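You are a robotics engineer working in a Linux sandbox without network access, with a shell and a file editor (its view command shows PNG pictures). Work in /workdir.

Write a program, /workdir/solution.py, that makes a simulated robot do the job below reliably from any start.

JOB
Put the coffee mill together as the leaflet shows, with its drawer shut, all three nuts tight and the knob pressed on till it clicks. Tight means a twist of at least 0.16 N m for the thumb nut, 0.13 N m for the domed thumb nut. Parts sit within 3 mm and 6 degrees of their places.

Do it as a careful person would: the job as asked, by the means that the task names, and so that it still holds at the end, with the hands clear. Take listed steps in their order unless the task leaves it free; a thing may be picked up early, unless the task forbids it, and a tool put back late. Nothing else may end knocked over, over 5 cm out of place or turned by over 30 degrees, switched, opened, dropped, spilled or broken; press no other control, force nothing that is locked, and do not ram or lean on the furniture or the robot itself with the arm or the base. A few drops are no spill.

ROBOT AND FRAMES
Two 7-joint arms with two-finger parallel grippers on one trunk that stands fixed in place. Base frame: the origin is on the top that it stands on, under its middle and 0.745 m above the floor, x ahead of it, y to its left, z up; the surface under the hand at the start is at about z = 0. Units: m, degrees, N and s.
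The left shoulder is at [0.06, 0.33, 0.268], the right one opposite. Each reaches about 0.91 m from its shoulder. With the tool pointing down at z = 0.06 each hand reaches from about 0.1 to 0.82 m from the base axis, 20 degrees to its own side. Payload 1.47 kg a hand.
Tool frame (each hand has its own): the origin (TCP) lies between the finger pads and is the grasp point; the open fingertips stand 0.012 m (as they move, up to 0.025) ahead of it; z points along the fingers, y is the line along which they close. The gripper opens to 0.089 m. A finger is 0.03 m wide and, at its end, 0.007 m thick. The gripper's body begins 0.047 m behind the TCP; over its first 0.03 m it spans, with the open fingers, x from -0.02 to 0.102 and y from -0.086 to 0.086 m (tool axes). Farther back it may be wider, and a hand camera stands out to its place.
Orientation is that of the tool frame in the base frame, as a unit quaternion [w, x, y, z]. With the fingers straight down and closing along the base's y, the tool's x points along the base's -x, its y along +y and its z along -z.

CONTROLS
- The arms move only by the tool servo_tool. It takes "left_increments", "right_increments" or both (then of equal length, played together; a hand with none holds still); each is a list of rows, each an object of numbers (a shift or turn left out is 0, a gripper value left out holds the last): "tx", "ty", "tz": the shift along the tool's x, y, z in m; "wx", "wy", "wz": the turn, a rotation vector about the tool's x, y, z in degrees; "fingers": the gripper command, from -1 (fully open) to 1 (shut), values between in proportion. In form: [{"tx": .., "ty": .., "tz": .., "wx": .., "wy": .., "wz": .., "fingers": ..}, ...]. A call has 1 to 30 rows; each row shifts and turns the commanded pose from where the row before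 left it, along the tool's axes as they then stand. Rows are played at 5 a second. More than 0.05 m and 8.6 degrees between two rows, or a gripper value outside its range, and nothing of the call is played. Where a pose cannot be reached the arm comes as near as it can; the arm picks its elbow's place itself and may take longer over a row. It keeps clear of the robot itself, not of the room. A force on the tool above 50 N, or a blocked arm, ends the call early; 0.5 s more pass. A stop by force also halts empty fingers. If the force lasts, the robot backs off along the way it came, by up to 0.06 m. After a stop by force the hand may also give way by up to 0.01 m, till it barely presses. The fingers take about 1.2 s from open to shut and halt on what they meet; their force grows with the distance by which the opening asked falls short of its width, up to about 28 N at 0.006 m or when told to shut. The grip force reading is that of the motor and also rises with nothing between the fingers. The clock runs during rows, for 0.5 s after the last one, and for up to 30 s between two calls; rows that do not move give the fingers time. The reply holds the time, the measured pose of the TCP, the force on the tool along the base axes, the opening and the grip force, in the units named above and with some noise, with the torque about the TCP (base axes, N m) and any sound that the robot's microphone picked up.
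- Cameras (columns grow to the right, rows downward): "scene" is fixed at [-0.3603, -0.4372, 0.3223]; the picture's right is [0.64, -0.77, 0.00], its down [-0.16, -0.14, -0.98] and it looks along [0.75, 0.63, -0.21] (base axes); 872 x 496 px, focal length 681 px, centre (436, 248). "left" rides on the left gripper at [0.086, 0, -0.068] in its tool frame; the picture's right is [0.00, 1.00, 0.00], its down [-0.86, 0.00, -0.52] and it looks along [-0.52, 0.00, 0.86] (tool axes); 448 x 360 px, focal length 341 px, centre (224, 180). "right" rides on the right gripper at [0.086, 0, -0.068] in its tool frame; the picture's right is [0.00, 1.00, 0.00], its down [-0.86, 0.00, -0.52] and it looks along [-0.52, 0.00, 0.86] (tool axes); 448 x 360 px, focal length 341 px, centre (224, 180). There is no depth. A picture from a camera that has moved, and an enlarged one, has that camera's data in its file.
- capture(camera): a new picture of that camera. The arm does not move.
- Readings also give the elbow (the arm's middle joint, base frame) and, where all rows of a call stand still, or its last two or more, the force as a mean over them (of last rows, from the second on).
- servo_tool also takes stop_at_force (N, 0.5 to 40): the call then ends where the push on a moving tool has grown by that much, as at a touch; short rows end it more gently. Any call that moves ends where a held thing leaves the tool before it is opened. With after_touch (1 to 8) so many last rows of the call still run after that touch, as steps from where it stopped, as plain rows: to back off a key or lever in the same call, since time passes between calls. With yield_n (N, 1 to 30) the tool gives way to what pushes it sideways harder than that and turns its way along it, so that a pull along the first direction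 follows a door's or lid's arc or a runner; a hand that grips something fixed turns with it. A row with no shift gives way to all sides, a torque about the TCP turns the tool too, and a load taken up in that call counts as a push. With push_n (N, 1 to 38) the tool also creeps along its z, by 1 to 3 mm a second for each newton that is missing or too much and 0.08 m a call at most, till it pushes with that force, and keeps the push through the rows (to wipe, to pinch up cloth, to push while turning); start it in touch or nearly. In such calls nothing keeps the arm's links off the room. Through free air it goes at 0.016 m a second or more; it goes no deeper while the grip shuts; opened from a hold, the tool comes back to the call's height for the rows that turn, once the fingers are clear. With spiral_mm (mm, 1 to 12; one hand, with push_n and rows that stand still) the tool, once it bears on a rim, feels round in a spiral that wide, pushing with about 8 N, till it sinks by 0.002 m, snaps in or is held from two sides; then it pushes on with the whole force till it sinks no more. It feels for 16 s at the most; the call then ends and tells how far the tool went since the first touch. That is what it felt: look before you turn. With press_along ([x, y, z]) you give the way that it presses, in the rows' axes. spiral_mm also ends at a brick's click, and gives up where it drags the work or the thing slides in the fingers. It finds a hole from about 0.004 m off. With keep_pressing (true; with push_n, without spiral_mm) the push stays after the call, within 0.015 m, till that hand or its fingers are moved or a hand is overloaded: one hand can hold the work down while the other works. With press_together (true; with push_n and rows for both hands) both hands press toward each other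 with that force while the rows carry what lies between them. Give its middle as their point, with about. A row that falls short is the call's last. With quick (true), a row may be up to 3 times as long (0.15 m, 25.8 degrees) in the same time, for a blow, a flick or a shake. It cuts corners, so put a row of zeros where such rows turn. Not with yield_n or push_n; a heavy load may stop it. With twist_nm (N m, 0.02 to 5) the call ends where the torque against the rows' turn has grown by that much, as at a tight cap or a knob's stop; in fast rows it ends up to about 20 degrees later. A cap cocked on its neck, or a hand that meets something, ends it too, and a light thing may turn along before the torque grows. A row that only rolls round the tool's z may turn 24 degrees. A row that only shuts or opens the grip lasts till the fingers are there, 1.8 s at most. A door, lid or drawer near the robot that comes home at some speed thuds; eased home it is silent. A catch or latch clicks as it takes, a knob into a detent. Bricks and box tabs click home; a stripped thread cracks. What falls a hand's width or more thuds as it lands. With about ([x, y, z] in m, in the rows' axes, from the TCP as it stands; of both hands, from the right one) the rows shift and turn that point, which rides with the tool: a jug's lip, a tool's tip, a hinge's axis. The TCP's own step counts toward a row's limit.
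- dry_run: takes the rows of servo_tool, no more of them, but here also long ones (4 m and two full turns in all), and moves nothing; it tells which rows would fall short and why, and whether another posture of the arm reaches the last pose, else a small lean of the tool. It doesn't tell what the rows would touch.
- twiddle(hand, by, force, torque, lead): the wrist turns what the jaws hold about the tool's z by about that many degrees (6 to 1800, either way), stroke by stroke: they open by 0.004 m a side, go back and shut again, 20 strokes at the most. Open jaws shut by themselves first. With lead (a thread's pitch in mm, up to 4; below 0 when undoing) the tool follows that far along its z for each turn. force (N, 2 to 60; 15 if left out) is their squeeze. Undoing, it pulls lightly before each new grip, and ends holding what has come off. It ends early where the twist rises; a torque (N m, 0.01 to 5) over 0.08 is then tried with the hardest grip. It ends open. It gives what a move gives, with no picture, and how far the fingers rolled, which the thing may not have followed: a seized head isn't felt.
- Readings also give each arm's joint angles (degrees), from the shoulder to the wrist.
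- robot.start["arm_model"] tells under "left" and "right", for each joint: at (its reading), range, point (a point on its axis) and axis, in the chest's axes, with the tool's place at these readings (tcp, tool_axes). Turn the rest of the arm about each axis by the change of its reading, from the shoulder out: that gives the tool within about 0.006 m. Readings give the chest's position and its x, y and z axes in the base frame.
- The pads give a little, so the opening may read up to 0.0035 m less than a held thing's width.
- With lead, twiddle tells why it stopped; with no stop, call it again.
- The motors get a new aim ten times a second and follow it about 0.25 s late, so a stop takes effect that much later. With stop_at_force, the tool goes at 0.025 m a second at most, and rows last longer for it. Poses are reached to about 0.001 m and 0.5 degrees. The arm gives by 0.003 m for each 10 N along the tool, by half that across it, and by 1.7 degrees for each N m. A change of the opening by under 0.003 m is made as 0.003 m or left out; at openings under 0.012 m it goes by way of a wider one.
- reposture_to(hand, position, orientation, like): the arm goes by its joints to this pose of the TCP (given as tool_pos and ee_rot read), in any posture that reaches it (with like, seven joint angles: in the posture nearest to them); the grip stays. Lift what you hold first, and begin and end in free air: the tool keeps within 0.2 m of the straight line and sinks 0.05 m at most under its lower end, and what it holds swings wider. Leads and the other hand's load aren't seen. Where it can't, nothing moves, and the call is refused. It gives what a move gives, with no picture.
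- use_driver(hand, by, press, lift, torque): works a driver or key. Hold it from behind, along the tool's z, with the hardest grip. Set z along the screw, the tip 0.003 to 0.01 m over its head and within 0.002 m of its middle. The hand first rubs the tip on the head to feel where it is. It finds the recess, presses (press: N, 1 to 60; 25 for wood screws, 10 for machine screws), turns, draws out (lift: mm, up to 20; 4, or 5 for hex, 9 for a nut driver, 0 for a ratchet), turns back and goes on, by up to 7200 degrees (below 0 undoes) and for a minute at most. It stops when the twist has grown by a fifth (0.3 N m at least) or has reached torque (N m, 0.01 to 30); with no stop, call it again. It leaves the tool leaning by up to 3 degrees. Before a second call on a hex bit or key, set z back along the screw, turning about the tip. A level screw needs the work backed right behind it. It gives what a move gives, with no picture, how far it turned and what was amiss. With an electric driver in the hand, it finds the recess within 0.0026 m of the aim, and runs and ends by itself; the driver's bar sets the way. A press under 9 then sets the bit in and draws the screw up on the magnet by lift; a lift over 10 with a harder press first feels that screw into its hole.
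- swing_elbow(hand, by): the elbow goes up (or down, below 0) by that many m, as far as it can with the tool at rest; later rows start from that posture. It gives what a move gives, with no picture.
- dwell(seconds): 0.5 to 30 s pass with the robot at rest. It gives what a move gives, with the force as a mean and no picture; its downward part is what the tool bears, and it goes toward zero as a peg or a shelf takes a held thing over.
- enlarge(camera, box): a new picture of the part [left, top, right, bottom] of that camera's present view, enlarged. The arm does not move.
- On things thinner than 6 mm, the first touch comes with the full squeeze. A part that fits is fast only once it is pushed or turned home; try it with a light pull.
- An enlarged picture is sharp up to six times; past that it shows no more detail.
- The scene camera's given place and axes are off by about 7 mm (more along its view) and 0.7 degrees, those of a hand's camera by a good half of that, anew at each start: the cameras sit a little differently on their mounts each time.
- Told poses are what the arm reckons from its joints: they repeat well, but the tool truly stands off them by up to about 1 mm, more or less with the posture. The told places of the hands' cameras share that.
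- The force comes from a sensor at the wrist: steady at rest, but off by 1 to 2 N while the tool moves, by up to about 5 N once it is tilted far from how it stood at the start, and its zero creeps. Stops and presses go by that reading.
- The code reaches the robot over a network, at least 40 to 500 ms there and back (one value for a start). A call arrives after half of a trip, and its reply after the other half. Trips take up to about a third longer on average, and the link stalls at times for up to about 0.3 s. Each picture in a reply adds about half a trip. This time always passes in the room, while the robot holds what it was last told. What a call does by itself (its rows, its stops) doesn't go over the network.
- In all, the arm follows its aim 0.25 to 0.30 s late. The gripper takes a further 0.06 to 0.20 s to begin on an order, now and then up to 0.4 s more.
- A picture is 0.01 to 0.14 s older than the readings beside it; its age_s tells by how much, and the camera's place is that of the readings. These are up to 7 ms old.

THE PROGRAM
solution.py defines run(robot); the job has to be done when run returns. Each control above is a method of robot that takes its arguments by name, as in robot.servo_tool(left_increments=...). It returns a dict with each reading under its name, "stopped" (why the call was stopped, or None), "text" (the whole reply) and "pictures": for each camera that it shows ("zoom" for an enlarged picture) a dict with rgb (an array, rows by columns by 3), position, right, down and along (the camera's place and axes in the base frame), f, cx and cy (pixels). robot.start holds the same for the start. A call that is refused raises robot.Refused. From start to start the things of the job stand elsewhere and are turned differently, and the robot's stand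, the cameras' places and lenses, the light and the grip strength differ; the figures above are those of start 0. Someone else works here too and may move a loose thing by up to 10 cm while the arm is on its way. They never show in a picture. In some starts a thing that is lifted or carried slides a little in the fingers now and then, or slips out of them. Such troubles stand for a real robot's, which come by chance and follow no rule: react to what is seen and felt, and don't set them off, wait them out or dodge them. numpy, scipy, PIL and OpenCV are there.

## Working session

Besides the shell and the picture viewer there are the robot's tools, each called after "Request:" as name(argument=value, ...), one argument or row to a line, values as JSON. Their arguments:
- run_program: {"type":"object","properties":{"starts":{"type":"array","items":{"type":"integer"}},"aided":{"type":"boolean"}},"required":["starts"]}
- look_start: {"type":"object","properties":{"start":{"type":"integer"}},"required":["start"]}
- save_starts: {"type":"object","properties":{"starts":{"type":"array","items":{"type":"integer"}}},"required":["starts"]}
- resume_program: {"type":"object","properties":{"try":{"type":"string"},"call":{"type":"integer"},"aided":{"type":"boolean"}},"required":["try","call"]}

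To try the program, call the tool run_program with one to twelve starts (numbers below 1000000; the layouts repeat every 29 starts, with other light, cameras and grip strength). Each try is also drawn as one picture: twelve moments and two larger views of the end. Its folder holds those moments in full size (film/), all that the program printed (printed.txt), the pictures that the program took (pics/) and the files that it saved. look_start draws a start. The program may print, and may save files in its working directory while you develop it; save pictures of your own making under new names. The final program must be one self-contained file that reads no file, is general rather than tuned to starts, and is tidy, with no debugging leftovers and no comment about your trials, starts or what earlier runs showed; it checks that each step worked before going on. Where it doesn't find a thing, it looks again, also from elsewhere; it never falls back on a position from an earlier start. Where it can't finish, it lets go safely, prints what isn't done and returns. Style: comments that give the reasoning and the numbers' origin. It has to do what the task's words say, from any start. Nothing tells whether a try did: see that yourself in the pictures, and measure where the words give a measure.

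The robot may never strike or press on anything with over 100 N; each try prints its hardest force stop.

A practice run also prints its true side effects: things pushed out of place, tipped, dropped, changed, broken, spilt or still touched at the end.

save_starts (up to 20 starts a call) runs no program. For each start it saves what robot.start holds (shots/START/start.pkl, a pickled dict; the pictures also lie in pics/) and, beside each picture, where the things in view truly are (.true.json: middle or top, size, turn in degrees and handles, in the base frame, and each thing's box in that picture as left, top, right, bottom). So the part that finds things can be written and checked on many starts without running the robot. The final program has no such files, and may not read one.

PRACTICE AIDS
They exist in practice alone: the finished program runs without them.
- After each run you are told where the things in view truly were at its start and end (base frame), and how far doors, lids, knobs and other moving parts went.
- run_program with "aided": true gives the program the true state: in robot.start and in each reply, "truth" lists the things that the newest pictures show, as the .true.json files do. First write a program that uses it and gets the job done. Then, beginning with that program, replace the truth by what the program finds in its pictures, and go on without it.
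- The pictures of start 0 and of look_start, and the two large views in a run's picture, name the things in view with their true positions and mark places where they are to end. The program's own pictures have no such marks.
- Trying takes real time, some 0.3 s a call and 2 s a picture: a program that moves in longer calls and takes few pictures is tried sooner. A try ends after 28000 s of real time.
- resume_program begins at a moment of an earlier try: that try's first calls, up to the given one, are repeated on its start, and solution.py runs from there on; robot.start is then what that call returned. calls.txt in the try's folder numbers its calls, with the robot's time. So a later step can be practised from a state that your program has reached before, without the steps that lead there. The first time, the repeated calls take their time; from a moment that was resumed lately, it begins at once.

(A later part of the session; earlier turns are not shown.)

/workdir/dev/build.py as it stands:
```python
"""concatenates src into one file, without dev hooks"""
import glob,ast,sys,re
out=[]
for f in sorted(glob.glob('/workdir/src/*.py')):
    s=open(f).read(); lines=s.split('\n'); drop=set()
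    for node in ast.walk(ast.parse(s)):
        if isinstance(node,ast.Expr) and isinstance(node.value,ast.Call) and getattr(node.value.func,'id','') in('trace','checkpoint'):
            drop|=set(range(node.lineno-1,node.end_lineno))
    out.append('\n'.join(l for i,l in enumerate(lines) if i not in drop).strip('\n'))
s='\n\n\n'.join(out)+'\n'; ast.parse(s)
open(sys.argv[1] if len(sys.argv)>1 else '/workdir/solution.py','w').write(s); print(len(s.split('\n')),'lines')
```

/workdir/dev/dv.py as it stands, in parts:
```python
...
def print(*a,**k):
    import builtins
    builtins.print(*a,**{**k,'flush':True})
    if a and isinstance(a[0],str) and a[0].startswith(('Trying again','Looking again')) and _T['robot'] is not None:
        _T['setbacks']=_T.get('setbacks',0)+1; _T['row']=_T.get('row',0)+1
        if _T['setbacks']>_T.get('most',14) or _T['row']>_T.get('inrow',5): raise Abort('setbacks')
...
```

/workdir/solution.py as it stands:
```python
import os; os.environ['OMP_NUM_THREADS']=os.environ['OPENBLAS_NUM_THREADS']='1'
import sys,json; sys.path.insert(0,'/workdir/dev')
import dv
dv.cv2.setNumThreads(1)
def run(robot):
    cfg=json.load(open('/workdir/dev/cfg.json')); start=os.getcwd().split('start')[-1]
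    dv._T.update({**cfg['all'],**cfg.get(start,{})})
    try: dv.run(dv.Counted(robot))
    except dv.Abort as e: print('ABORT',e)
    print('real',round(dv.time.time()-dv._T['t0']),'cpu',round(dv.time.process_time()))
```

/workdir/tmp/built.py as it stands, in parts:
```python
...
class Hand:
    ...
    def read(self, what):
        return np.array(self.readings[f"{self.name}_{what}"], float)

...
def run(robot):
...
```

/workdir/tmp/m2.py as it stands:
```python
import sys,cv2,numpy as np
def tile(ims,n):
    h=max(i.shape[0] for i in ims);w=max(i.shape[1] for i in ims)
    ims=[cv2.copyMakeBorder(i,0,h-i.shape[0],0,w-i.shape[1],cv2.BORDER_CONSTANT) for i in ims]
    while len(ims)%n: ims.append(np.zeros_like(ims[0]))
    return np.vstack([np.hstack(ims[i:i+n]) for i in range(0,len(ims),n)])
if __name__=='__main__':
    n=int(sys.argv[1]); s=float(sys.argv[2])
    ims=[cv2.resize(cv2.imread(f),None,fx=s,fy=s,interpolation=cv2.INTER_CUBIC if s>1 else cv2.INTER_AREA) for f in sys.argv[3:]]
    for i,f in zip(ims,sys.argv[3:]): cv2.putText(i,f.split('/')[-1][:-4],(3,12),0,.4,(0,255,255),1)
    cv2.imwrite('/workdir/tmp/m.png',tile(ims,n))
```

```bash
cd /workdir && cat > dev/lint.py <<'E'
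"""undefined globals, unused definitions, unknown attributes, long lines"""
import ast,builtins,dis,sys,types,re,subprocess
subprocess.run(['python3','/workdir/dev/build.py','/workdir/tmp/built.py'])
s=open('/workdir/tmp/built.py').read(); ns={}; code=compile(s,'built','exec'); exec(code,ns)
def walk(c):
    yield c
    for k in c.co_consts:
        if isinstance(k,types.CodeType): yield from walk(k)
for c in walk(code):
    for i in dis.get_instructions(c):
        if i.opname=='LOAD_GLOBAL' and i.argval not in ns and not hasattr(builtins,i.argval): print('undefined',i.argval,c.co_name)
t=ast.parse(s)
for n in ast.walk(t):
    names=[n.name] if isinstance(n,(ast.FunctionDef,ast.ClassDef)) else []
    if isinstance(n,ast.Assign) and n in t.body: names=[x.id for tg in n.targets for x in ast.walk(tg) if isinstance(x,ast.Name)]
    for nm in names:
        if not nm.startswith('__') and len(re.findall(r'\b'+nm+r'\b',s))<2: print('unused',nm)
    if isinstance(n,ast.FunctionDef):
        st={x.id for x in ast.walk(n) if isinstance(x,ast.Name) and isinstance(x.ctx,ast.Store)}|{a.arg for a in n.args.args}
        ld={x.id for x in ast.walk(n) if isinstance(x,ast.Name) and isinstance(x.ctx,ast.Load)}
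        for v in st-ld-{'_','self'}: print('unused local',n.name,v)
defs={n.name for n in ast.walk(t) if isinstance(n,ast.FunctionDef)}|{n.attr for n in ast.walk(t) if isinstance(n,ast.Attribute) and isinstance(n.ctx,ast.Store)}|{x.id for n in ast.walk(t) if isinstance(n,ast.ClassDef) for a in n.body if isinstance(a,ast.Assign) for x in a.targets}
for n in ast.walk(t):
    if isinstance(n,ast.Attribute) and isinstance(n.value,ast.Name) and n.value.id in('self','hand','scene','part','seat','holder') and n.attr not in defs: print('attr?',n.value.id,n.attr,n.lineno)
if len(sys.argv)>1:
    for i,l in enumerate(s.split('\n')):
        if len(l)>120: print('long',i+1,len(l))
E
python3 dev/lint.py; echo '{"all":{"skip":["drawer","thumb nut","half lid"],"limit":2700,"inrow":4}}' > dev/cfg.json
```

```text
2306 lines
unused on_level
unused local see_in_hand change
```

Request:
run_program(
  starts=[3,7,4,5],
  aided=true,
)

```text
start 3: the program crashed; ended at 566 s after 390 calls; force stops 0; side effects: mill spindle is still touched; mill burr is still touched; picture: runs/026_start3/film.png
truly, at the start (base frame, m): mill case middle [0.34, 0.09, 0.071], turned -90.0 degrees; grounds drawer middle [0.215, 0.396, 0.03], turned 154.0 degrees; burr spindle middle [0.492, 0.205, 0.056], turned -104.0 degrees; burr ring middle [0.263, 0.268, 0.024], turned 77.0 degrees; copper hopper middle [0.425, 0.365, 0.031], turned -90.0 degrees; bridge bar middle [0.38, -0.13, 0.022], turned -90.0 degrees; half lid middle [0.45, -0.068, 0.024], turned -90.0 degrees; half lid middle [0.498, -0.235, 0.02], turned -27.0 degrees; notched wheel middle [0.308, -0.045, 0.016], turned -90.0 degrees; mill crank middle [0.525, -0.116, 0.012], turned -112.0 degrees; thumb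 nut middle [0.245, -0.04, 0.017], turned -90.0 degrees; thumb nut middle [0.225, -0.102, 0.017], turned -124.0 degrees; crank knob middle [0.279, -0.176, 0.024], turned 95.0 degrees; domed thumb nut middle [0.337, -0.102, 0.02], turned -34.0 degrees; hopper board middle [0.35, 0.31, 0.013], turned -90.0 degrees; crank board middle [0.35, -0.13, 0.009], turned -90.0 degrees
truly, at the end (base frame, m): mill case middle [0.34, 0.09, 0.071], turned -90.0 degrees; grounds drawer middle [0.215, 0.396, 0.03], turned 154.0 degrees; burr spindle middle [0.348, 0.09, 0.109], turned 125.0 degrees; burr ring middle [0.346, 0.09, 0.092], turned 97.0 degrees; copper hopper middle [0.425, 0.365, 0.031], turned -90.0 degrees; bridge bar middle [0.38, -0.13, 0.022], turned -90.0 degrees; notched wheel middle [0.308, -0.045, 0.016], turned -90.0 degrees; mill crank middle [0.525, -0.116, 0.012], turned -112.0 degrees; thumb nut middle [0.245, -0.04, 0.017], turned -90.0 degrees; thumb nut middle [0.225, -0.102, 0.017], turned -124.0 degrees; crank knob middle [0.279, -0.176, 0.024], turned 95.0 degrees; domed thumb nut middle [0.337, -0.102, 0.02], turned -34.0 degrees; hopper board middle [0.35, 0.31, 0.013], turned -90.0 degrees; crank board middle [0.35, -0.13, 0.009], turned -90.0 degrees; mill leaflet middle [0.63, 0.21, 0.133], turned -90.0 degrees; red-checked towel middle [0.47, 0.536, 0.026], its own corners [[0.455, 0.516, 0.001], [0.573, 0.499, 0.007], [0.446, 0.493, 0.049], [0.338, 0.504, 0.009]], 16% lying open
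 0.1] [v14]
#297 in hand 0.88 [-0.1  0.   0.1] [-0.  -0.1  0. ] [v15]
#307 case 0.81 [0.2 1.1 0.4] 0.09 [v16]
#307 base case 0.87 [-0.1 -0.   0.1] -0.0 [v17]
#308 in hand 0.88 [-0.1  0.   0.1] [ 0.  -0.1  0. ] [v18]
#314 in hand 0.89 [ 0.  0. -0.] [0. 0. 0.] [v19]
#319 fed True [ 0.5  1.1 11.8] 
#321 in hand 0.89 [ 0.1 -0.  -0.1] [0.  0.1 0. ] [v20]
#326 felt round [0.  1.2 0. ] 0.0 [ 0.6  2.  12.3] [-0.4 -0.5  0.7] 
#329 felt round [-0.  -1.2  0. ] 0.0 [ 0.2 -0.9 12.5] [ 0.1  0.3 -1.4] 
#335 felt round [1.2 0.  0. ] 0.0 [ 1.9  0.5 12.3] [-0.2 -0.2  0.5] 
#341 felt round [-1.2  0.   0. ] 0.0 [-0.6  0.2 12.3] [-0.3 -0.2  0.6] 
#347 felt round [1.6 1.6 0. ] 0.0 [ 1.1  1.7 12.2] [-0.3 -0.3  0.1] 
#353 felt round [-1.6 -1.6  0. ] 0.0 [-1.1 -0.5 12.5] [0.2 0.1 0.5] 
#355 in hand 0.89 [ 0.4 -0.   0.1] [ 0.1  0.3 -0. ] [v21]
#360 felt round [-1.6  1.6  0. ] 0.0 [-1.3  1.8 12.5] [ 1.6 -1.3 -0.5] 
#366 felt round [ 1.6 -1.6  0. ] 0.0 [ 0.8 -0.9 12.2] [-0.4  1.5  0. ] 
#372 felt round [0.  2.2 0. ] 0.0 [-0.1  1.8 12.2] [ 0.5  0.  -1.5] 
#378 felt round [-0.  -2.2  0. ] 0.0 [-0.2 -2.1 13. ] [ 0.5  1.4 -0.2] 
#384 felt round [2.2 0.  0. ] 0.0 [ 2.3  0.6 12.6] [-0.9  0.3 -0.6] 
#390 felt round [-2.2  0.   0. ] 0.0 [-1.2  0.1 12.1] [-0.1 -0.3  0.6] 
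Traceback (most recent call last):
  File "solution.py", line 8, in run
    try: dv.run(dv.Counted(robot))
         ~~~~~~^^^^^^^^^^^^^^^^^^^
  File "/workdir/src/h_job.py", line 474, in run
    job.assemble()
    ~~~~~~~~~~~~^^
  File "/workdir/src/h_job.py", line 438, in assemble
    part.done = self.fit_part(part)
                ~~~~~~~~~~~~~^^^^^^
  File "/workdir/src/h_job.py", line 417, in fit_part
    self.bring(part)
    ~~~~~~~~~~^^^^^^
  File "/workdir/src/h_job.py", line 111, in bring
    self.carry(part, seat, plan)
    ~~~~~~~~~~^^^^^^^^^^^^^^^^^^
  File "/workdir/src/h_job.py", line 88, in carry
    (self.slide_in if len(seat.way) > 2 else self.lower)(hand, seat, plan.index)
    ~~~~~~~~~~~~~~~~~~~~~~~~~~~~~~~~~~~~~~~~~~~~~~~~~~~~^^^^^^^^^^^^^^^^^^^^^^^^
  File "/workdir/src/g_work.py", line 418, in lower
    hand.part.failures += [(hand, tool())] * (short() > SEATED)
                          ~~~~~~~~~~~~~~~~~^~~~~~~~~~~~~~~~~~~~
TypeError: can't multiply sequence by non-int of type 'numpy.bool'

start 7: the program ran to its end; ended at 1572 s after 1008 calls; force stops 0; side effects: none; picture: runs/026_start7/film.png
truly, at the start (base frame, m): mill case middle [0.34, 0.09, 0.071], turned -90.0 degrees; grounds drawer middle [0.248, 0.364, 0.03], turned 59.0 degrees; burr spindle middle [0.493, 0.181, 0.056], turned 179.0 degrees; burr ring middle [0.366, 0.261, 0.024], turned -124.0 degrees; copper hopper middle [0.425, 0.365, 0.031], turned -90.0 degrees; bridge bar middle [0.38, -0.13, 0.022], turned -90.0 degrees; half lid middle [0.451, -0.068, 0.024], turned -90.0 degrees; half lid middle [0.533, -0.121, 0.014], turned 39.0 degrees; notched wheel middle [0.308, -0.045, 0.016], turned -90.0 degrees; mill crank middle [0.335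, -0.127, 0.022], turned 78.0 degrees; thumb nut middle [0.399, -0.015, 0.017], turned -62.0 degrees; thumb nut middle [0.201, -0.135, 0.007], turned -46.0 degrees; crank knob middle [0.248, -0.275, 0.014], turned -143.0 degrees; domed thumb nut middle [0.498, -0.201, 0.01], turned 137.0 degrees; crank board middle [0.35, -0.13, 0.009], turned -90.0 degrees; mill leaflet middle [0.633, 0.223, 0.133], turned -90.0 degrees
truly, at the end (base frame, m): mill case middle [0.34, 0.09, 0.071], turned -90.0 degrees; grounds drawer middle [0.248, 0.364, 0.03], turned 59.0 degrees; burr spindle middle [0.348, 0.089, 0.109], turned 76.0 degrees; burr ring middle [0.348, 0.09, 0.08], turned 127.0 degrees; copper hopper middle [0.347, 0.09, 0.101], turned -147.0 degrees; bridge bar middle [0.348, 0.089, 0.126], turned -90.0 degrees; half lid middle [0.451, -0.068, 0.024], turned -90.0 degrees; half lid middle [0.533, -0.121, 0.014], turned 39.0 degrees; notched wheel middle [0.348, 0.089, 0.136], turned -25.0 degrees; mill crank middle [0.345, 0.05, 0.153], turned -94.0 degrees; thumb nut middle [0.399, -0.015, 0.017], turned -62.0 degrees; thumb nut middle [0.201, -0.135, 0.007], turned -46.0 degrees; crank knob middle [0.342, 0.008, 0.171], turned 67.0 degrees; domed thumb nut middle [0.348, 0.088, 0.165], turned 76.0 degrees; crank board middle [0.35, -0.13, 0.009], turned -90.0 degrees; red-checked towel middle [0.47, 0.536, 0.026], its own corners [[0.455, 0.516, 0.001], [0.572, 0.499, 0.007], [0.446, 0.493, 0.049], [0.338, 0.504, 0.009]], 16% lying open
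left 10.1 tilt 59 grip [-22.1   0.   29.5] 8 
#925 before pick 0.63 [0.5 0.1 0.3] 112.8 [v110]
Trying again, as the knob isn't where it was.
#925 setting down [ 270.8 -128.6   23.6] 90.0 
#925 plan knob left 2.5 tilt 23 grip [-16.3   0.   11.5] 8 
#937 before pick 0.85 [-0.8 -0.2 -0.5] 90.1 [v111]
Trying again, as the knob isn't where it was.
#937 to seat knob 5.0 tilt 44 
#937 plan knob left 5.0 tilt 45 grip [-18.6   0.   25.9] 8 
#946 before pick 0.73 [-0.  0. -0.] 96.0 [v112]
#954 gripped False 26.9 26.8 [-1.3  1.8  1.7] 
#955 in hand 0.82 [-0.6 -0.1  0.7] [-0.4 -0.7  0.3] [v113]
#958 refused [[  50.7   37.8    8.3   93.1   55.8   59.8 -119.7]
 [  27.3  -13.    -0.1  141.1   55.    57.1   67.5]] 
#961 in hand 0.73 [-0.2 -0.   0.1] [-0.  -1.1  0. ] [v114]
#971 case 0.03 [0. 0. 0.] -0.0 [v115]
#975 case 0.72 [-0.6 -0.3 -0.2] 0.28 [v116]
#975 base crank 0.69 [0.2 0.1 0.3] 0.09 [v117]
#976 in hand 0.72 [-0.3 -0.  -0.1] [ 0.   0.6 -0.1] [v118]
#980 in hand 0.74 [-0.3  0.   0.1] [-0.  -0.9  0. ] [v119]
#985 fed False [-0.1 -0.6 -2.6] 
#992 on knob [ 0.3  0.3 -0.2] [('case', [340, 90, 71], -90.0), ('knob', [348, 7, 172], 77.0)] 
#993 pressed 12.0 None [ 1.6  1.2 -0.9] [ 0.  -2.2 12.9] ['t: 1537.7'] [('case', [340, 90, 71], -90.0), ('knob', [349, 8, 171], 77.0)] 
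#994 pressed 22.0 None [ 3.4  1.3 -1.9] [-0.8 -5.7 22.6] ['t: 1540.5', 'heard: snap'] [('case', [340, 90, 71], -90.0), ('knob', [351, 8, 170], 77.0)] 
#995 pressed 30.0 None [ 4.7  1.2 -2.4] [-1.1 -9.5 31. ] ['t: 1543.3'] [('case', [340, 90, 71], -90.0), ('knob', [352, 8, 170], 77.0)] 
#996 pressed 38.0 None [ 6.4  1.3 -2.4] [ -1.2 -11.1  37.2] ['t: 1546.0'] [('case', [340, 90, 71], -90.0), ('knob', [354, 8, 170], 77.0)] 
Trying again, as the right arm didn't get there (None).
#1002 on knob [-0.3  0.1 -1.2] [('case', [340, 90, 71], -90.0), ('knob', [344, 8, 171], 72.0)] 
#1003 pressed 12.0 None [ 1.1  0.1 -1.6] [-0.7 -5.  12.7] ['t: 1559.2'] [('case', [340, 90, 71], -90.0), ('knob', [345, 8, 171], 72.0)] 
#1004 pressed 22.0 None [ 2.  -0.5 -1.9] [-1.1 -7.9 22. ] ['t: 1562.0'] [('case', [340, 90, 71], -90.0), ('knob', [346, 7, 170], 71.0)] 
#1005 pressed 30.0 None [ 3.7 -0.5 -2.1] [ -1.6 -11.4  30.4] ['t: 1564.8'] [('case', [340, 90, 71], -90.0), ('knob', [348, 7, 170], 71.0)] 
#1006 pressed 38.0 None [ 5.3 -0.5 -2.4] [ -1.9 -14.2  37.9] ['t: 1567.5'] [('case', [340, 90, 71], -90.0), ('knob', [350, 7, 170], 72.0)] 
Trying again, as the right arm didn't get there (None).
ABORT setbacks
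real 2463 cpu 172

start 4: the program ran to its end; ended at 1418 s after 850 calls; force stops 0; side effects: none; picture: runs/026_start4/film.png
truly, at the start (base frame, m): mill case middle [0.338, 0.044, 0.071], turned -90.0 degrees; grounds drawer middle [0.243, 0.337, 0.03], turned 92.0 degrees; burr spindle middle [0.47, 0.132, 0.056], turned -67.0 degrees; burr ring middle [0.313, 0.21, 0.024], turned -5.0 degrees; copper hopper middle [0.452, 0.31, 0.031], turned -63.0 degrees; bridge bar middle [0.38, -0.18, 0.022], turned -90.0 degrees; half lid middle [0.451, -0.118, 0.024], turned -90.0 degrees; half lid middle [0.463, -0.258, 0.024], turned -79.0 degrees; notched wheel middle [0.319, -0.121, 0.016], turned -126.0 degrees; mill crank middle [0.326, -0.238, 0.022], turned -65.0 degrees; thumb nut middle [0.374, -0.073, 0.017], turned -48.0 degrees; thumb nut middle [0.517, -0.199, 0.007], turned -100.0 degrees; crank knob middle [0.191, -0.291, 0.013], turned -107.0 degrees; domed thumb nut middle [0.508, -0.147, 0.01], turned 43.0 degrees; crank board middle [0.35, -0.18, 0.009], turned -90.0 degrees; mill leaflet middle [0.63, 0.16, 0.133], turned -90.0 degrees
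truly, at the end (base frame, m): mill case middle [0.338, 0.044, 0.071], turned -90.0 degrees; grounds drawer middle [0.243, 0.337, 0.03], turned 92.0 degrees; burr spindle middle [0.346, 0.043, 0.109], turned 75.0 degrees; burr ring middle [0.346, 0.043, 0.08], turned -154.0 degrees; copper hopper middle [0.346, 0.043, 0.101], turned -45.0 degrees; bridge bar middle [0.345, 0.043, 0.126], turned -90.0 degrees; half lid middle [0.451, -0.118, 0.024], turned -90.0 degrees; half lid middle [0.463, -0.258, 0.024], turned -79.0 degrees; notched wheel middle [0.345, 0.042, 0.136], turned 6.0 degrees; mill crank middle [0.342, 0.004, 0.153], turned -95.0 degrees; thumb nut middle [0.376, 0.273, 0.017], turned -54.0 degrees; thumb nut middle [0.517, -0.199, 0.007], turned -100.0 degrees; crank knob middle [0.338, -0.038, 0.171], turned -20.0 degrees; domed thumb nut middle [0.346, 0.042, 0.165], turned 13.0 degrees; crank board middle [0.35, -0.18, 0.009], turned -90.0 degrees; red-checked towel middle [0.47, 0.486, 0.026], its own corners [[0.455, 0.466, 0.001], [0.572, 0.449, 0.007], [0.446, 0.443, 0.049], [0.338, 0.454, 0.009]], 16% lying open
ssed 30.0 None [ 4.8 -0.3 -0.1] [ -2.2 -12.2  29.5] ['t: 1351.9'] [('case', [338, 44, 71], -90.0), ('knob', [349, -39, 171], -2.0)] 
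#818 pressed 38.0 None [ 5.6 -0.5 -0.3] [ -1.6 -14.4  37.4] ['t: 1354.6'] [('case', [338, 44, 71], -90.0), ('knob', [350, -39, 171], -2.0)] 
Trying again, as the right arm didn't get there (None).
#824 on knob [0.5 0.2 0.4] [('case', [338, 44, 71], -90.0), ('knob', [344, -39, 171], -6.0)] 
#825 pressed 12.0 None [2.1 0.1 0.2] [-1.8 -4.4 12.1] ['t: 1366.3'] [('case', [338, 44, 71], -90.0), ('knob', [345, -39, 171], -6.0)] 
#826 pressed 22.0 None [ 3.8 -0.  -0.1] [-2.1 -8.4 21. ] ['t: 1369.0'] [('case', [338, 44, 71], -90.0), ('knob', [347, -39, 171], -6.0)] 
#827 pressed 30.0 None [ 5.5 -0.1 -0.4] [ -2.2 -10.6  30. ] ['t: 1371.6'] [('case', [338, 44, 71], -90.0), ('knob', [349, -39, 171], -6.0)] 
#828 pressed 38.0 None [ 7.1 -0.1 -0.4] [ -2.7 -13.8  37.6] ['t: 1374.3'] [('case', [338, 44, 71], -90.0), ('knob', [350, -39, 171], -6.0)] 
Trying again, as the right arm didn't get there (None).
#834 on knob [ 1.  -0.3  0.3] [('case', [338, 44, 71], -90.0), ('knob', [342, -38, 171], -11.0)] 
#835 pressed 12.0 None [ 1.7 -0.4 -0. ] [-2.2 -6.8 13.1] ['t: 1386.2'] [('case', [338, 44, 71], -90.0), ('knob', [343, -38, 171], -12.0)] 
#836 pressed 22.0 None [ 3.3 -0.7  0.1] [-2.4 -9.  21. ] ['t: 1388.9'] [('case', [338, 44, 71], -90.0), ('knob', [344, -39, 171], -12.0)] 
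#837 pressed 30.0 None [ 4.8 -0.9 -0.3] [ -3.2 -12.5  29.5] ['t: 1391.6'] [('case', [338, 44, 71], -90.0), ('knob', [346, -39, 171], -12.0)] 
#838 pressed 38.0 None [ 6.2 -0.8 -0.3] [ -3.  -16.   37.6] ['t: 1394.2'] [('case', [338, 44, 71], -90.0), ('knob', [347, -39, 171], -12.0)] 
Trying again, as the right arm didn't get there (None).
#844 on knob [ 0.8 -0.1  0.2] [('case', [338, 44, 71], -90.0), ('knob', [341, -38, 171], -15.0)] 
#845 pressed 12.0 None [ 2.9 -0.  -0. ] [-2.5 -5.  11.7] ['t: 1406.0'] [('case', [338, 44, 71], -90.0), ('knob', [342, -38, 171], -15.0)] 
#846 pressed 22.0 None [ 4.1 -0.2 -0.2] [-2.6 -9.  23.2] ['t: 1408.7'] [('case', [338, 44, 71], -90.0), ('knob', [344, -39, 171], -15.0)] 
#847 pressed 30.0 None [ 5.6 -0.5 -0. ] [ -2.6 -12.   29.9] ['t: 1411.5'] [('case', [338, 44, 71], -90.0), ('knob', [345, -39, 171], -15.0)] 
#848 pressed 38.0 None [ 6.7 -0.5 -0.6] [ -2.5 -13.8  37.7] ['t: 1414.2'] [('case', [338, 44, 71], -90.0), ('knob', [346, -39, 171], -15.0)] 
Trying again, as the right arm didn't get there (None).
ABORT setbacks
real 2463 cpu 237

start 5: the program ran to its end; ended at 1169 s after 709 calls; force stops 0; side effects: none; picture: runs/026_start5/film.png
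truly, at the start (base frame, m): mill case middle [0.332, 0.097, 0.071], turned -91.0 degrees; grounds drawer middle [0.218, 0.429, 0.03], turned -108.0 degrees; burr spindle middle [0.491, 0.23, 0.056], turned 153.0 degrees; burr ring middle [0.287, 0.273, 0.024], turned 170.0 degrees; copper hopper middle [0.414, 0.357, 0.031], turned -123.0 degrees; bridge bar middle [0.38, -0.13, 0.022], turned -90.0 degrees; half lid middle [0.482, -0.026, 0.024], turned -112.0 degrees; half lid middle [0.475, -0.173, 0.024], turned 34.0 degrees; notched wheel middle [0.332, -0.075, 0.016], turned 88.0 degrees; mill crank middle [0.321, -0.158, 0.022], turned 73.0 degrees; thumb nut middle [0.263, -0.059, 0.017], turned 77.0 degrees; thumb nut middle [0.245, -0.1, 0.017], turned -90.0 degrees; crank knob middle [0.279, -0.265, 0.014], turned 178.0 degrees; domed thumb nut middle [0.201, -0.158, 0.01], turned -164.0 degrees; crank board middle [0.35, -0.13, 0.009], turned -90.0 degrees; hopper board middle [0.35, 0.31, 0.013], turned -90.0 degrees
truly, at the end (base frame, m): mill case middle [0.332, 0.097, 0.071], turned -91.0 degrees; grounds drawer middle [0.218, 0.429, 0.03], turned -108.0 degrees; burr spindle middle [0.34, 0.097, 0.109], turned -101.0 degrees; burr ring middle [0.34, 0.097, 0.08], turned -150.0 degrees; copper hopper middle [0.34, 0.096, 0.101], turned -156.0 degrees; bridge bar middle [0.341, 0.097, 0.126], turned -91.0 degrees; half lid middle [0.482, -0.026, 0.024], turned -112.0 degrees; half lid middle [0.475, -0.173, 0.024], turned 34.0 degrees; notched wheel middle [0.341, 0.097, 0.136], turned 105.0 degrees; mill crank middle [0.339, 0.058, 0.154], turned -91.0 degrees; thumb nut middle [0.263, -0.059, 0.017], turned 77.0 degrees; thumb nut middle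 [0.245, -0.1, 0.017], turned -90.0 degrees; crank knob middle [0.279, -0.265, 0.014], turned 178.0 degrees; domed thumb nut middle [0.34, 0.097, 0.165], turned -58.0 degrees; yellow t-shirt middle [0.443, -0.378, 0.032], its own corners (two of the hem, then the upper outer ends) [[0.364, -0.383, 0.001], [0.436, -0.375, 0.001], [0.492, -0.477, 0.001], [0.388, -0.302, 0.001]], the middle of its top edge [0.527, -0.401, 0.005], 20% lying open; red-checked towel middle [0.47, 0.536, 0.026], its own corners [[0.455, 0.516, 0.001], [0.572, 0.499, 0.007], [0.446, 0.493, 0.049], [0.338, 0.504, 0.009]], 16% lying open
76]
#645 holding 2.15 right 18.5 
#665 before turning 0.88 [ 0.3 -0.1  5.8] 0.0 [v77]
#672 twiddle None [-0.2 -0.2 -1.2] -6 32.7 [0.4 0.5 0. ] ['fingers rolled: 720.0', 'strokes: 6'] [('case', [332, 97, 71], -91.0), ('nut', [263, -59, 17], 77.0), ('nut', [245, -100, 17], -90.0), ('nut', [340, 97, 168], 65.0)] 
#677 twiddle None [-0.7 -0.1 -2. ] -5 32.7 [0.6 0.3 0. ] ['fingers rolled: 720.0', 'strokes: 6'] [('case', [332, 97, 71], -91.0), ('nut', [263, -59, 17], 77.0), ('nut', [245, -100, 17], -90.0), ('nut', [340, 97, 166], 64.0)] 
#682 twiddle None [-0.9  0.7 -2.7] -5 32.7 [ 0.3  0.2 -0.1] ['fingers rolled: 720.0', 'strokes: 6'] [('case', [332, 97, 71], -91.0), ('nut', [263, -59, 17], 77.0), ('nut', [245, -100, 17], -90.0), ('nut', [340, 97, 165], 66.0)] 
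#687 twiddle the twist at the wrist rose to the torque asked for [ 0.4  0.8 -3.2] -6 32.4 [0.5 0.3 0. ] ['fingers rolled: 155.0', 'strokes: 5'] [('case', [332, 97, 71], -91.0), ('nut', [263, -59, 17], 77.0), ('nut', [245, -100, 17], -90.0), ('nut', [340, 97, 165], -58.0)] 
#702 case 0.85 [-0.2  0.5  0.1] -0.1 [v78]
#702 inspect domed nut 0.9 [ 0.4 -0.3  0.7] 0.0 [('case', [332, 97, 71], -91.0), ('nut', [263, -59, 17], 77.0), ('nut', [245, -100, 17], -90.0), ('nut', [340, 97, 165], -58.0)] [v79]
#707 case 0.77 [0.1 0.  0.4] 0.04 [v80]
#707 crank 0.74 -90.48 0.99 [('case', [332, 97, 71], -91.0), ('crank', [339, 58, 154], -91.0), ('knob', [279, -265, 14], 178.0), ('board', [350, -130, 9], -90.0)] [v81]
=== saved s11 at call 708  t=1156.3 cpu=82
real 1757 MB 404
/workdir/src/e_find.py:167: RuntimeWarning: overflow encountered in multiply
  return cv2.distanceTransform(free, cv2.DIST_L2, 3) * GRID <= margin
#708 setting down [ 284. -324.    0.] 0.0 
#708 plan knob right 12.2 tilt 63 grip [-19.3   0.   34.9] 8 
Trying again, as the right hand has no free way.
#709 setting down [ 284. -324.    0.] 0.0 
#709 plan knob right 14.2 tilt 63 grip [-19.3   0.   34.9] 8 
Trying again, as the right hand has no free way.
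#709 setting down [ 288.9 -191.5   23.6] 90.0 
#709 plan knob right 8.3 tilt 23 grip [-23.1   0.   17.3] 14 
Trying again, as the right hand has no free way.
#709 setting down [ 288.9 -191.5   23.6] 90.0 
#709 plan knob right 10.3 tilt 23 grip [-23.1   0.   17.3] 14 
Trying again, as the right hand has no free way.
#709 setting down [ 288.9 -191.5   23.6] 90.0 
#709 plan knob right 12.3 tilt 23 grip [-23.1   0.   17.3] 14 
Trying again, as the right hand has no free way.
ABORT setbacks
real 1863 cpu 173
```

```bash
cd /workdir; cut -c1-230 runs/026_start7/printed.txt | sed -n '/saved found/,$p' | grep -v "in hand\|^real" | head -150
```

```text
=== saved found at call 160  t=243.6 cpu=40
#160 to seat spindle 0.0 tilt 0 
#160 plan spindle left 0.0 tilt 0 grip [-0.   0.  81.8] 14 
#170 before pick 0.62 [-0.7  0.2 -0.9] 0.0 [v1]
#174 gripped False 9.9 9.8 [ 0.1 -0.2  0.2] 
#191 case 0.76 [-0.1 -0.2  0.3] -0.06 [v4]
#191 base case 0.77 [-0.  -0.   0.2] -0.0 [v5]
#197 fed True [-0.1  0.5 -1.5] 
#203 case 0.82 [ 0.2 -0.  -0.4] 0.07 [v8]
#203 inspect spindle 0.64 [ 0.7  0.3 -0.3] 0.0 [('case', [340, 90, 71], -90.0), ('spindle', [348, 90, 109], 77.0)] [v9]
=== saved s1 at call 204  t=297.0 cpu=42
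#204 to seat burr ring 3.4 tilt 30 
#204 plan burr ring right 3.4 tilt 30 grip [-1.2  0.  44. ] 14 
#218 before pick 0.84 [-0.1  0.1 -0.1] 0.0 [v10]
#226 gripped False 46.0 46 [ 0.4  0.7 -0.2] 
Trying again, as the burr ring slipped out of the fingers.
#241 candidate burr ring [364. 264.] (0, 0) 0.84 
#241 to seat burr ring 3.4 tilt 30 
#241 plan burr ring left 3.4 tilt 30 grip [-0.4  0.  42.7] 14 
#251 before pick 0.9 [-0.2 -0.3 -0.3] 0.0 [v12]
#259 gripped False 45.5 46 [0.5 1.4 1. ] 
#276 case 0.84 [0.1 0.1 0.3] -0.12 [v15]
#276 base case 0.89 [-0.1  0.   0.1] -0.0 [v16]
#288 fed True [ 0.  -0.3 -0.4] 
#300 case 0.82 [-0.6 -0.2 -0.3] 0.16 [v19]
#300 inspect burr ring 0.88 [ 0.3  0.  -0. ] 0.0 [('case', [340, 90, 71], -90.0), ('ring', [348, 90, 80], 127.0)] [v20]
=== saved s2 at call 301  t=434.7 cpu=57
#301 to seat hopper 0.8 tilt 0 
#301 plan hopper left 0.8 tilt 0 grip [-0.  43.4 57.6] 14 
#314 before pick 0.84 [ 0.2 -0.1  0.6] 0.0 [v21]
#318 gripped False 5.5 5.2 [ 0.4 -0.2  0.6] 
Trying again, as the hopper slipped out of the fingers.
#332 candidate hopper [432. 352.] (0, 0) 0.83 
#332 to seat hopper 0.8 tilt 0 
#332 plan hopper left 0.8 tilt 0 grip [-0.  43.4 57.6] 14 
#341 before pick 0.08 [ 0.5 -0.7 -1.4] 1.7 [v23]
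Trying again, as the hopper isn't where it was.
#351 candidate hopper [356. 368.] (0, 0) 0.79 
#351 to seat hopper 0.8 tilt 0 
#351 plan hopper left 0.8 tilt 0 grip [-0.  43.4 57.6] 14 
#360 before pick 0.81 [ 0.3 -0.3  0. ] 0.0 [v24]
#368 gripped False 5.5 5.2 [0.1 0.1 0.1] 
#385 case 0.83 [0.5 0.2 0.3] -0.11 [v27]
#385 base case 0.79 [-0.   0.   0.1] -0.0 [v28]
#394 fed True [-0.7 -0.4  0.3] 
#406 case 0.82 [ 0.1 -0.1 -0.1] 0.04 [v31]
#406 inspect hopper 0.88 [-1.3 -0.3  0.2] 0.0 [('case', [340, 90, 71], -90.0), ('hopper', [347, 90, 101], -147.0), ('board', [350, 310, 13], -90.0)] [v32]
=== saved s3 at call 407  t=571.0 cpu=66
#407 to seat bridge bar 0.2 tilt 0 
#407 plan bridge bar right 0.2 tilt 2 grip [ 0.   0.  22.3] 14 
#421 before pick 0.81 [-0.2  0.3  0.1] 0.0 [v33]
#427 gripped False 22.1 22 [-0.2  0.7  0.1] 
#444 case 0.81 [ 0.6  0.7 -0.1] -0.16 [v36]
#444 base case 0.75 [0.  0.1 0.2] -0.0 [v37]
#453 fed True [ 0.5  0.4 -0.6] 
#467 case 0.83 [-0.2 -0.3 -0.3] -0.03 [v40]
#467 inspect bridge bar 0.77 [ 0.8 -0.4 -0.4] 0.1 [('case', [340, 90, 71], -90.0), ('bar', [349, 90, 126], -90.0)] [v41]
=== saved s4 at call 468  t=643.9 cpu=68
#468 to seat notched wheel 2.5 tilt 0 
#468 plan notched wheel right 2.5 tilt 1 grip [-0.   0.  26.8] 14 
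#481 before pick 0.83 [ 0.1 -0.1  0.1] 0.0 [v42]
#489 gripped False 34.0 33.2 [-0.3  0.5  0.3] 
#506 case 0.84 [-0.   0.1  0.2] -0.02 [v45]
#506 base spindle 0.6 [-0.6 -0.7  0.2] 0.0 [v46]
#513 fed True [ 0.   0.5 -0.1] 
#525 case 0.84 [ 0.1 -0.1 -0. ] 0.01 [v49]
#525 inspect notched wheel 0.8 [0.2 0.4 0.2] 0.0 [('case', [340, 90, 71], -90.0), ('wheel', [348, 90, 136], -25.0)] [v50]
=== saved s9 at call 526  t=721.9 cpu=80
#531 square [ 0.1 -0.1  0.5] [(70, 0.65), (71, 0.67), (72, 0.68), (73, 0.68), (76, 0.68), (82, 0.64), (83, 0.63), (11, 0.51), (49, 0.52)] [v51]
#547 square [-0.2 -0.   0.1] [(1, 0.74), (1, 0.74), (1, 0.74), (1, 0.74), (50, 0.54), (51, 0.54), (90, 0.74), (0, 0.74), (1, 0.74)] [v52]
#547 to seat crank 2.1 tilt 0 
#547 plan crank left 2.1 tilt 0 grip [29.   0.  28.8] 14 
#560 before pick 0.68 [-0.3 -0.2  0.7] 0.0 [v53]
#568 gripped False 12.0 11.6 [0.2 0.2 0.3] 
#585 case 0.81 [-0.7 -0.5 -0.1] 0.25 [v56]
#585 base spindle 0.61 [ 0.5  0.3 -0.3] -0.0 [v57]
#597 fed True [ 0.4 -0.1  0.5] 
#609 case 0.86 [ 0.  -0.1  0.1] 0.02 [v60]
#609 inspect crank 0.67 [ 0.  -0.4 -2.6] 5.8 [('case', [340, 90, 71], -90.0), ('crank', [349, 51, 151], -89.0), ('knob', [248, -275, 14], -143.0), ('board', [350, -130, 9], -90.0)] [v61]
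#615 case 0.83 [ 0.   0.5 -0.1] 0.04 [v62]
#615 inspect crank 0.63 [ 0.  -0.2 -1.1] 6.5 [('case', [340, 90, 71], -90.0), ('crank', [349, 51, 151], -89.0), ('knob', [248, -275, 14], -143.0)] [v63]
Trying again, as the crank doesn't sit right.
#615 to seat crank 0.4 tilt 0 
#615 plan crank left 0.4 tilt 6 grip [35.  -0.  25.8] 14 
#624 before pick 0.64 [-0.5 -0.8 -0.9] 6.5 [v64]
#632 gripped False 12.0 11.6 [ 0.2 -0.3  0.2] 
#647 case 0.74 [ 0.1 -0.2  0. ] -0.15 [v67]
#647 base spindle 0.61 [-0.2 -0.2  0. ] -0.0 [v68]
#659 fed True [-0.4 -0.3  0.5] 
#671 case 0.76 [0.  0.1 0.2] 0.05 [v71]
#671 inspect crank 0.63 [ 0.  -0.6 -1.7] 5.0 [('case', [340, 90, 71], -90.0), ('crank', [348, 51, 151], -90.0), ('knob', [248, -275, 14], -143.0), ('board', [350, -130, 9], -90.0)] [v72]
#678 case 0.76 [-0.1  0.2 -0.3] -0.16 [v73]
#678 inspect crank 0.64 [ 0.  -0.7 -1.8] 5.6 [('case', [340, 90, 71], -90.0), ('crank', [348, 51, 151], -90.0), ('knob', [248, -275, 14], -143.0), ('board', [350, -130, 9], -90.0)] [v74]
Trying again, as the crank doesn't sit right.
#678 to seat crank 0.3 tilt 0 
#678 plan crank left 0.3 tilt 6 grip [35.  -0.  23.8] 14 
#687 before pick 0.65 [ 0.  -0.  -0.4] 5.2 [v75]
#695 gripped False 12.0 11.6 [-0.1 -0.4  0.6] 
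#710 case 0.73 [ 0.1 -0.2  0.1] 0.16 [v78]
#710 base spindle 0.65 [-0.1  0.  -0.2] -0.0 [v79]
#720 fed True [-0.2 -0.1  0.9] 
#732 case 0.76 [ 0.1 -0.   0.1] 0.0 [v82]
#732 inspect crank 0.63 [ 0.  -0.6 -1.6] 5.0 [('case', [340, 90, 71], -90.0), ('crank', [348, 51, 151], -90.0), ('knob', [248, -275, 14], -143.0), ('board', [350, -130, 9], -90.0)] [v83]
#739 case 0.76 [0.  0.3 0.2] -0.18 [v84]
#739 inspect crank 0.67 [ 0.  -0.8 -1.8] 5.5 [('case', [340, 90, 71], -90.0), ('crank', [348, 51, 151], -90.0), ('knob', [248, -275, 14], -143.0), ('board', [350, -130, 9], -90.0)] [v85]
Trying again, as the crank doesn't sit right.
#739 to seat crank 0.3 tilt 0 
#739 plan crank left 0.3 tilt 6 grip [35.  -0.  23.8] 14 
#748 before pick 0.67 [ 0.1  0.  -0.2] 5.2 [v86]
#756 gripped False 12.0 11.6 [ 0.7 -0.1  0.2] 
#771 case 0.75 [-0.1 -0.4 -0.1] 0.1 [v89]
#771 base spindle 0.65 [ 0.1 -0.  -0. ] -0.0 [v90]
#780 fed True [ 0.  -0.1  1.2] 
#792 case 0.76 [-0.1  0.  -0.2] 0.0 [v93]
#792 inspect crank 0.57 [-0.   0.  -1.2] 4.1 [('case', [340, 90, 71], -90.0), ('crank', [348, 51, 151], -90.0), ('knob', [248, -275, 14], -143.0), ('board', [350, -130, 9], -90.0)] [v94]
=== saved s10 at call 793  t=1036.2 cpu=95
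#793 to seat domed nut 2.7 tilt 0 
#793 plan domed nut right 2.7 tilt 0 grip [-10.    0.   27.4] 14 
#806 before pick 0.86 [ 0.4 -0.3  0.6] 0.0 [v95]
#814 gripped False 21.6 21.2 [ 0.2  0.6 -0.1] 
#829 case 0.74 [ 1.  -0.3  0.3] -0.12 [v98]
#829 base spindle 0.78 [-0.1  0.3  0.7] -0.0 [v99]
#839 fed True [-0.   0.1 -0.4] 
#846 case 0.65 [ 0.2 -0.1  0.1] 0.01 [v102]
#846 crank 0.62 -89.63 3.63 [('case', [340, 90, 71], -90.0), ('crank', [348, 51, 151], -90.0), ('knob', [248, -275, 14], -143.0)] [v103]
#846 holding 2.15 right 18.5 
#865 before turning 0.87 [0.7 0.5 5.8] 0.0 [v104]
#869 twiddle None [-0.1  0.4 -1.6] -6 32.4 [0.8 0.  0.1] ['fingers rolled: 720.0', 'strokes: 6'] [('case', [340, 90, 71], -90.0), ('nut', [399, -15, 17], -62.0), ('nut', [201, -135, 7], -46.0), ('nut', [348, 90, 168], 88.0)] 
#874 twiddle None [ 0.  -0.2 -3.2] -6 32.4 [0.7 0.1 0.2] ['fingers rolled: 720.0', 'strokes: 6'] [('case', [340, 90, 71], -90.0), ('nut', [399, -15, 17], -62.0), ('nut', [201, -135, 7], -46.0), ('nut', [348, 90, 166], 90.0)] 
#876 twiddle None [-1.1 -1.  -4.9] -6 32.4 [0.8 0.2 0.2] ['fingers rolled: 720.0', 'strokes: 6'] [('case', [340, 90, 71], -90.0), ('nut', [399, -15, 17], -62.0), ('nut', [201, -135, 7], -46.0), ('nut', [348, 90, 165], 91.0)] 
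#881 twiddle the twist at the wrist rose to the torque asked for [ 0.3  0.8 -5.1] -17 32.4 [0.7 0.1 0.1] ['fingers rolled: 10.0', 'strokes: 2'] [('case', [340, 90, 71], -90.0), ('nut', [399, -15, 17], -62.0), ('nut', [201, -135, 7
#896 case 0.84 [-0.9  0.2 -0.2] 0.24 [v105]
#896 inspect domed nut 0.86 [ 0.1 -0.   1. ] 0.1 [('case', [340, 90, 71], -90.0), ('nut', [399, -15, 17], -62.0), ('nut', [201, -135, 7], -46.0), ('nut', [348, 90, 165], 80.0)] [v106]
#901 case 0.77 [ 0.4  0.5 -0.3] -0.23 [v107]
#901 crank 0.69 -90.77 0.74 [('case', [340, 90, 71], -90.0), ('crank', [348, 51, 154], -90.0), ('knob', [248, -275, 14], -143.0)] [v108]
=== saved s11 at call 902  t=1346.2 cpu=104
/workdir/src/e_find.py:167: RuntimeWarning: overflow encountered in multiply
  return cv2.distanceTransform(free, cv2.DIST_L2, 3) * GRID <= margin
#902 setting down [ 288. -124.   10.] 0.0 
#902 plan knob left 10.3 tilt 49 grip [-22.1   0.   29.5] 8 
#915 before pick 0.67 [-0.4 -0.2  1.4] 102.2 [v109]
Trying again, as the knob isn't where it was.
#915 setting down [ 288. -124.   10.] 0.0 
#915 plan knob left 10.1 tilt 59 grip [-22.1   0.   29.5] 8 
#925 before pick 0.63 [0.5 0.1 0.3] 112.8 [v110]
Trying again, as the knob isn't where it was.
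#925 setting down [ 270.8 -128.6   23.6] 90.0 
#925 plan knob left 2.5 tilt 23 grip [-16.3   0.   11.5] 8 
#937 before pick 0.85 [-0.8 -0.2 -0.5] 90.1 [v111]
Trying again, as the knob isn't where it was.
```

View /workdir/runs/026_start7/film.png

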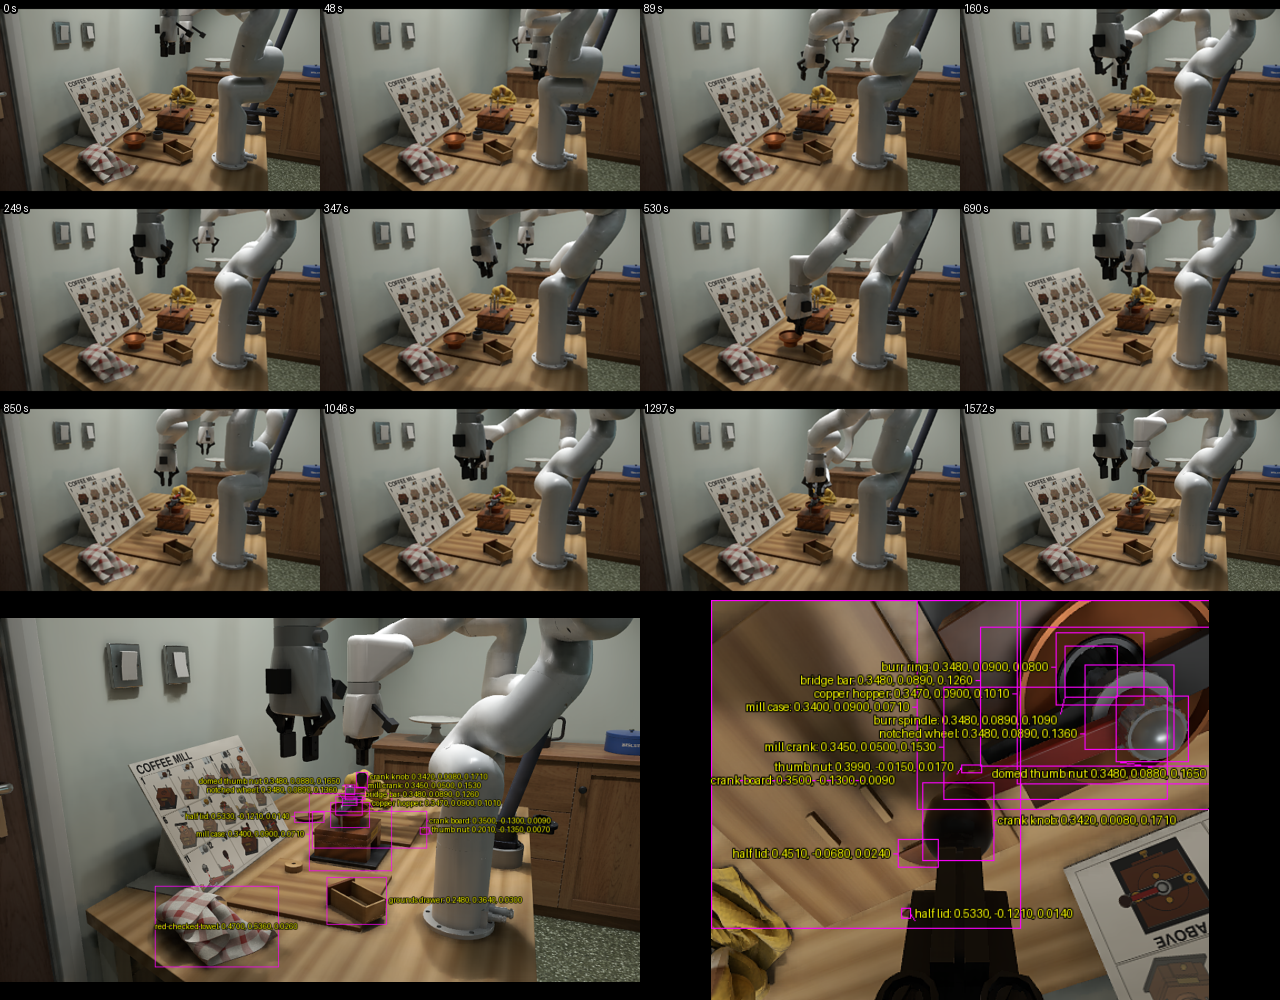

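```bash
cd /workdir && cut -c1-200 runs/026_start3/printed.txt | head -48 | grep -v "in hand"; cd runs/026_start3; python3 ../../tmp/m2.py 1 0.9 v9.jpg v10.jpg v11.jpg v17.jpg; cd ../..
```

```text
#57 mount right [ 2.9 -2.9  0.7] [-0.   0.  -0.2] [347.1  90.9   0. ] 0.77 
#66 mount left [ 0.6 -4.1  3.4] [-0.4 -0.1  0.1] [346.8  89.7   0. ] 0.69 
#72 candidate drawer [232. 436.] (0, 0) 0.54 
#79 candidate hopper [424. 368.] (0, 0) 0.81 
#86 candidate bridge bar [ 380. -128.] (0, 0) 0.83 
#92 candidate spindle [488. 204.] (0, 0) 0.69 
#99 candidate crank [ 524. -116.] (0, 0) 0.7 
#104 candidate half lid [448. -68.] (0, 0) 0.84 
#111 candidate half lid [ 500. -240.] (0, 0) 0.85 
#119 candidate burr ring [264. 268.] (0, 0) 0.79 
#127 candidate knob [ 280. -180.] (0, 180) 0.79 
#135 candidate notched wheel [308. -44.] (0, 180) 0.86 
#142 candidate domed nut [  60. -504.] (0, 180) 0.28 
#149 candidate domed nut [ 336. -100.] (0, 180) 0.89 
#156 candidate thumb nut [244. -40.] (0, 180) 0.89 
#161 candidate thumb nut [ 224. -100.] (0, 180) 0.83 
#167 candidate drawer [232. 436.] (0, 40) 0.57 
drawer ([216.0, 396.0, 30.0], 0); spindle ([492.0, 204.0, 57.0], 0); burr ring ([263.0, 268.0, 25.0], 0); hopper ([425.0, 365.0, 32.0], 0); bridge bar ([379.0, -129.0, 22.0], 2); thumb nut ([244.0, -3
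=== saved found at call 168  t=261.4 cpu=46
real 271 MB 417
#168 to seat spindle 0.0 tilt 0 
#168 plan spindle left 0.0 tilt 0 grip [-0.   0.  81.8] 14 
#179 before pick 0.71 [ 0.1  0.5 -0.4] 0.0 [v1]
#187 gripped False 10.0 9.8 [-0.1 -0.2 -0.1] 
#204 case 0.77 [ 0.5 -0.1  0.4] -0.0 [v4]
#204 base case 0.76 [0.  0.  0.1] -0.0 [v5]
#216 fed True [ 0.3 -0.1 11.4] 
#223 felt round [0.  1.2 0. ] 0.0 [0.4 0.6 0.1] [-0.2 -0.5  0. ] 
#229 case 0.8 [ 0.   0.1 -0.2] -0.0 [v9]
#229 inspect spindle 0.68 [0.4 0.9 0.1] 0.0 [('case', [340, 90, 71], -90.0), ('spindle', [348, 90, 109], 125.0)] [v10]
=== saved s1 at call 230  t=334.5 cpu=48
real 357 MB 417
#230 to seat burr ring 3.1 tilt 0 
#230 plan burr ring right 3.1 tilt 0 grip [-6.   0.  38.6] 14 
#244 before pick 0.81 [-0.3  0.8 -0.3] 0.0 [v11]
#252 gripped False 45.9 46 [0.  0.2 0.3] 
Trying again, as the burr ring slipped out of the fingers.
#268 candidate burr ring [260. 268.] (0, 0) 0.83 
#268 to seat burr ring 3.1 tilt 0 
#268 plan burr ring right 3.1 tilt 0 grip [-6.   0.  38.6] 14 
#282 before pick 0.8 [-0.2  1.  -0.1] 0.0 [v13]
#290 gripped False 45.6 46 [0.4 0.  0.1] 
```

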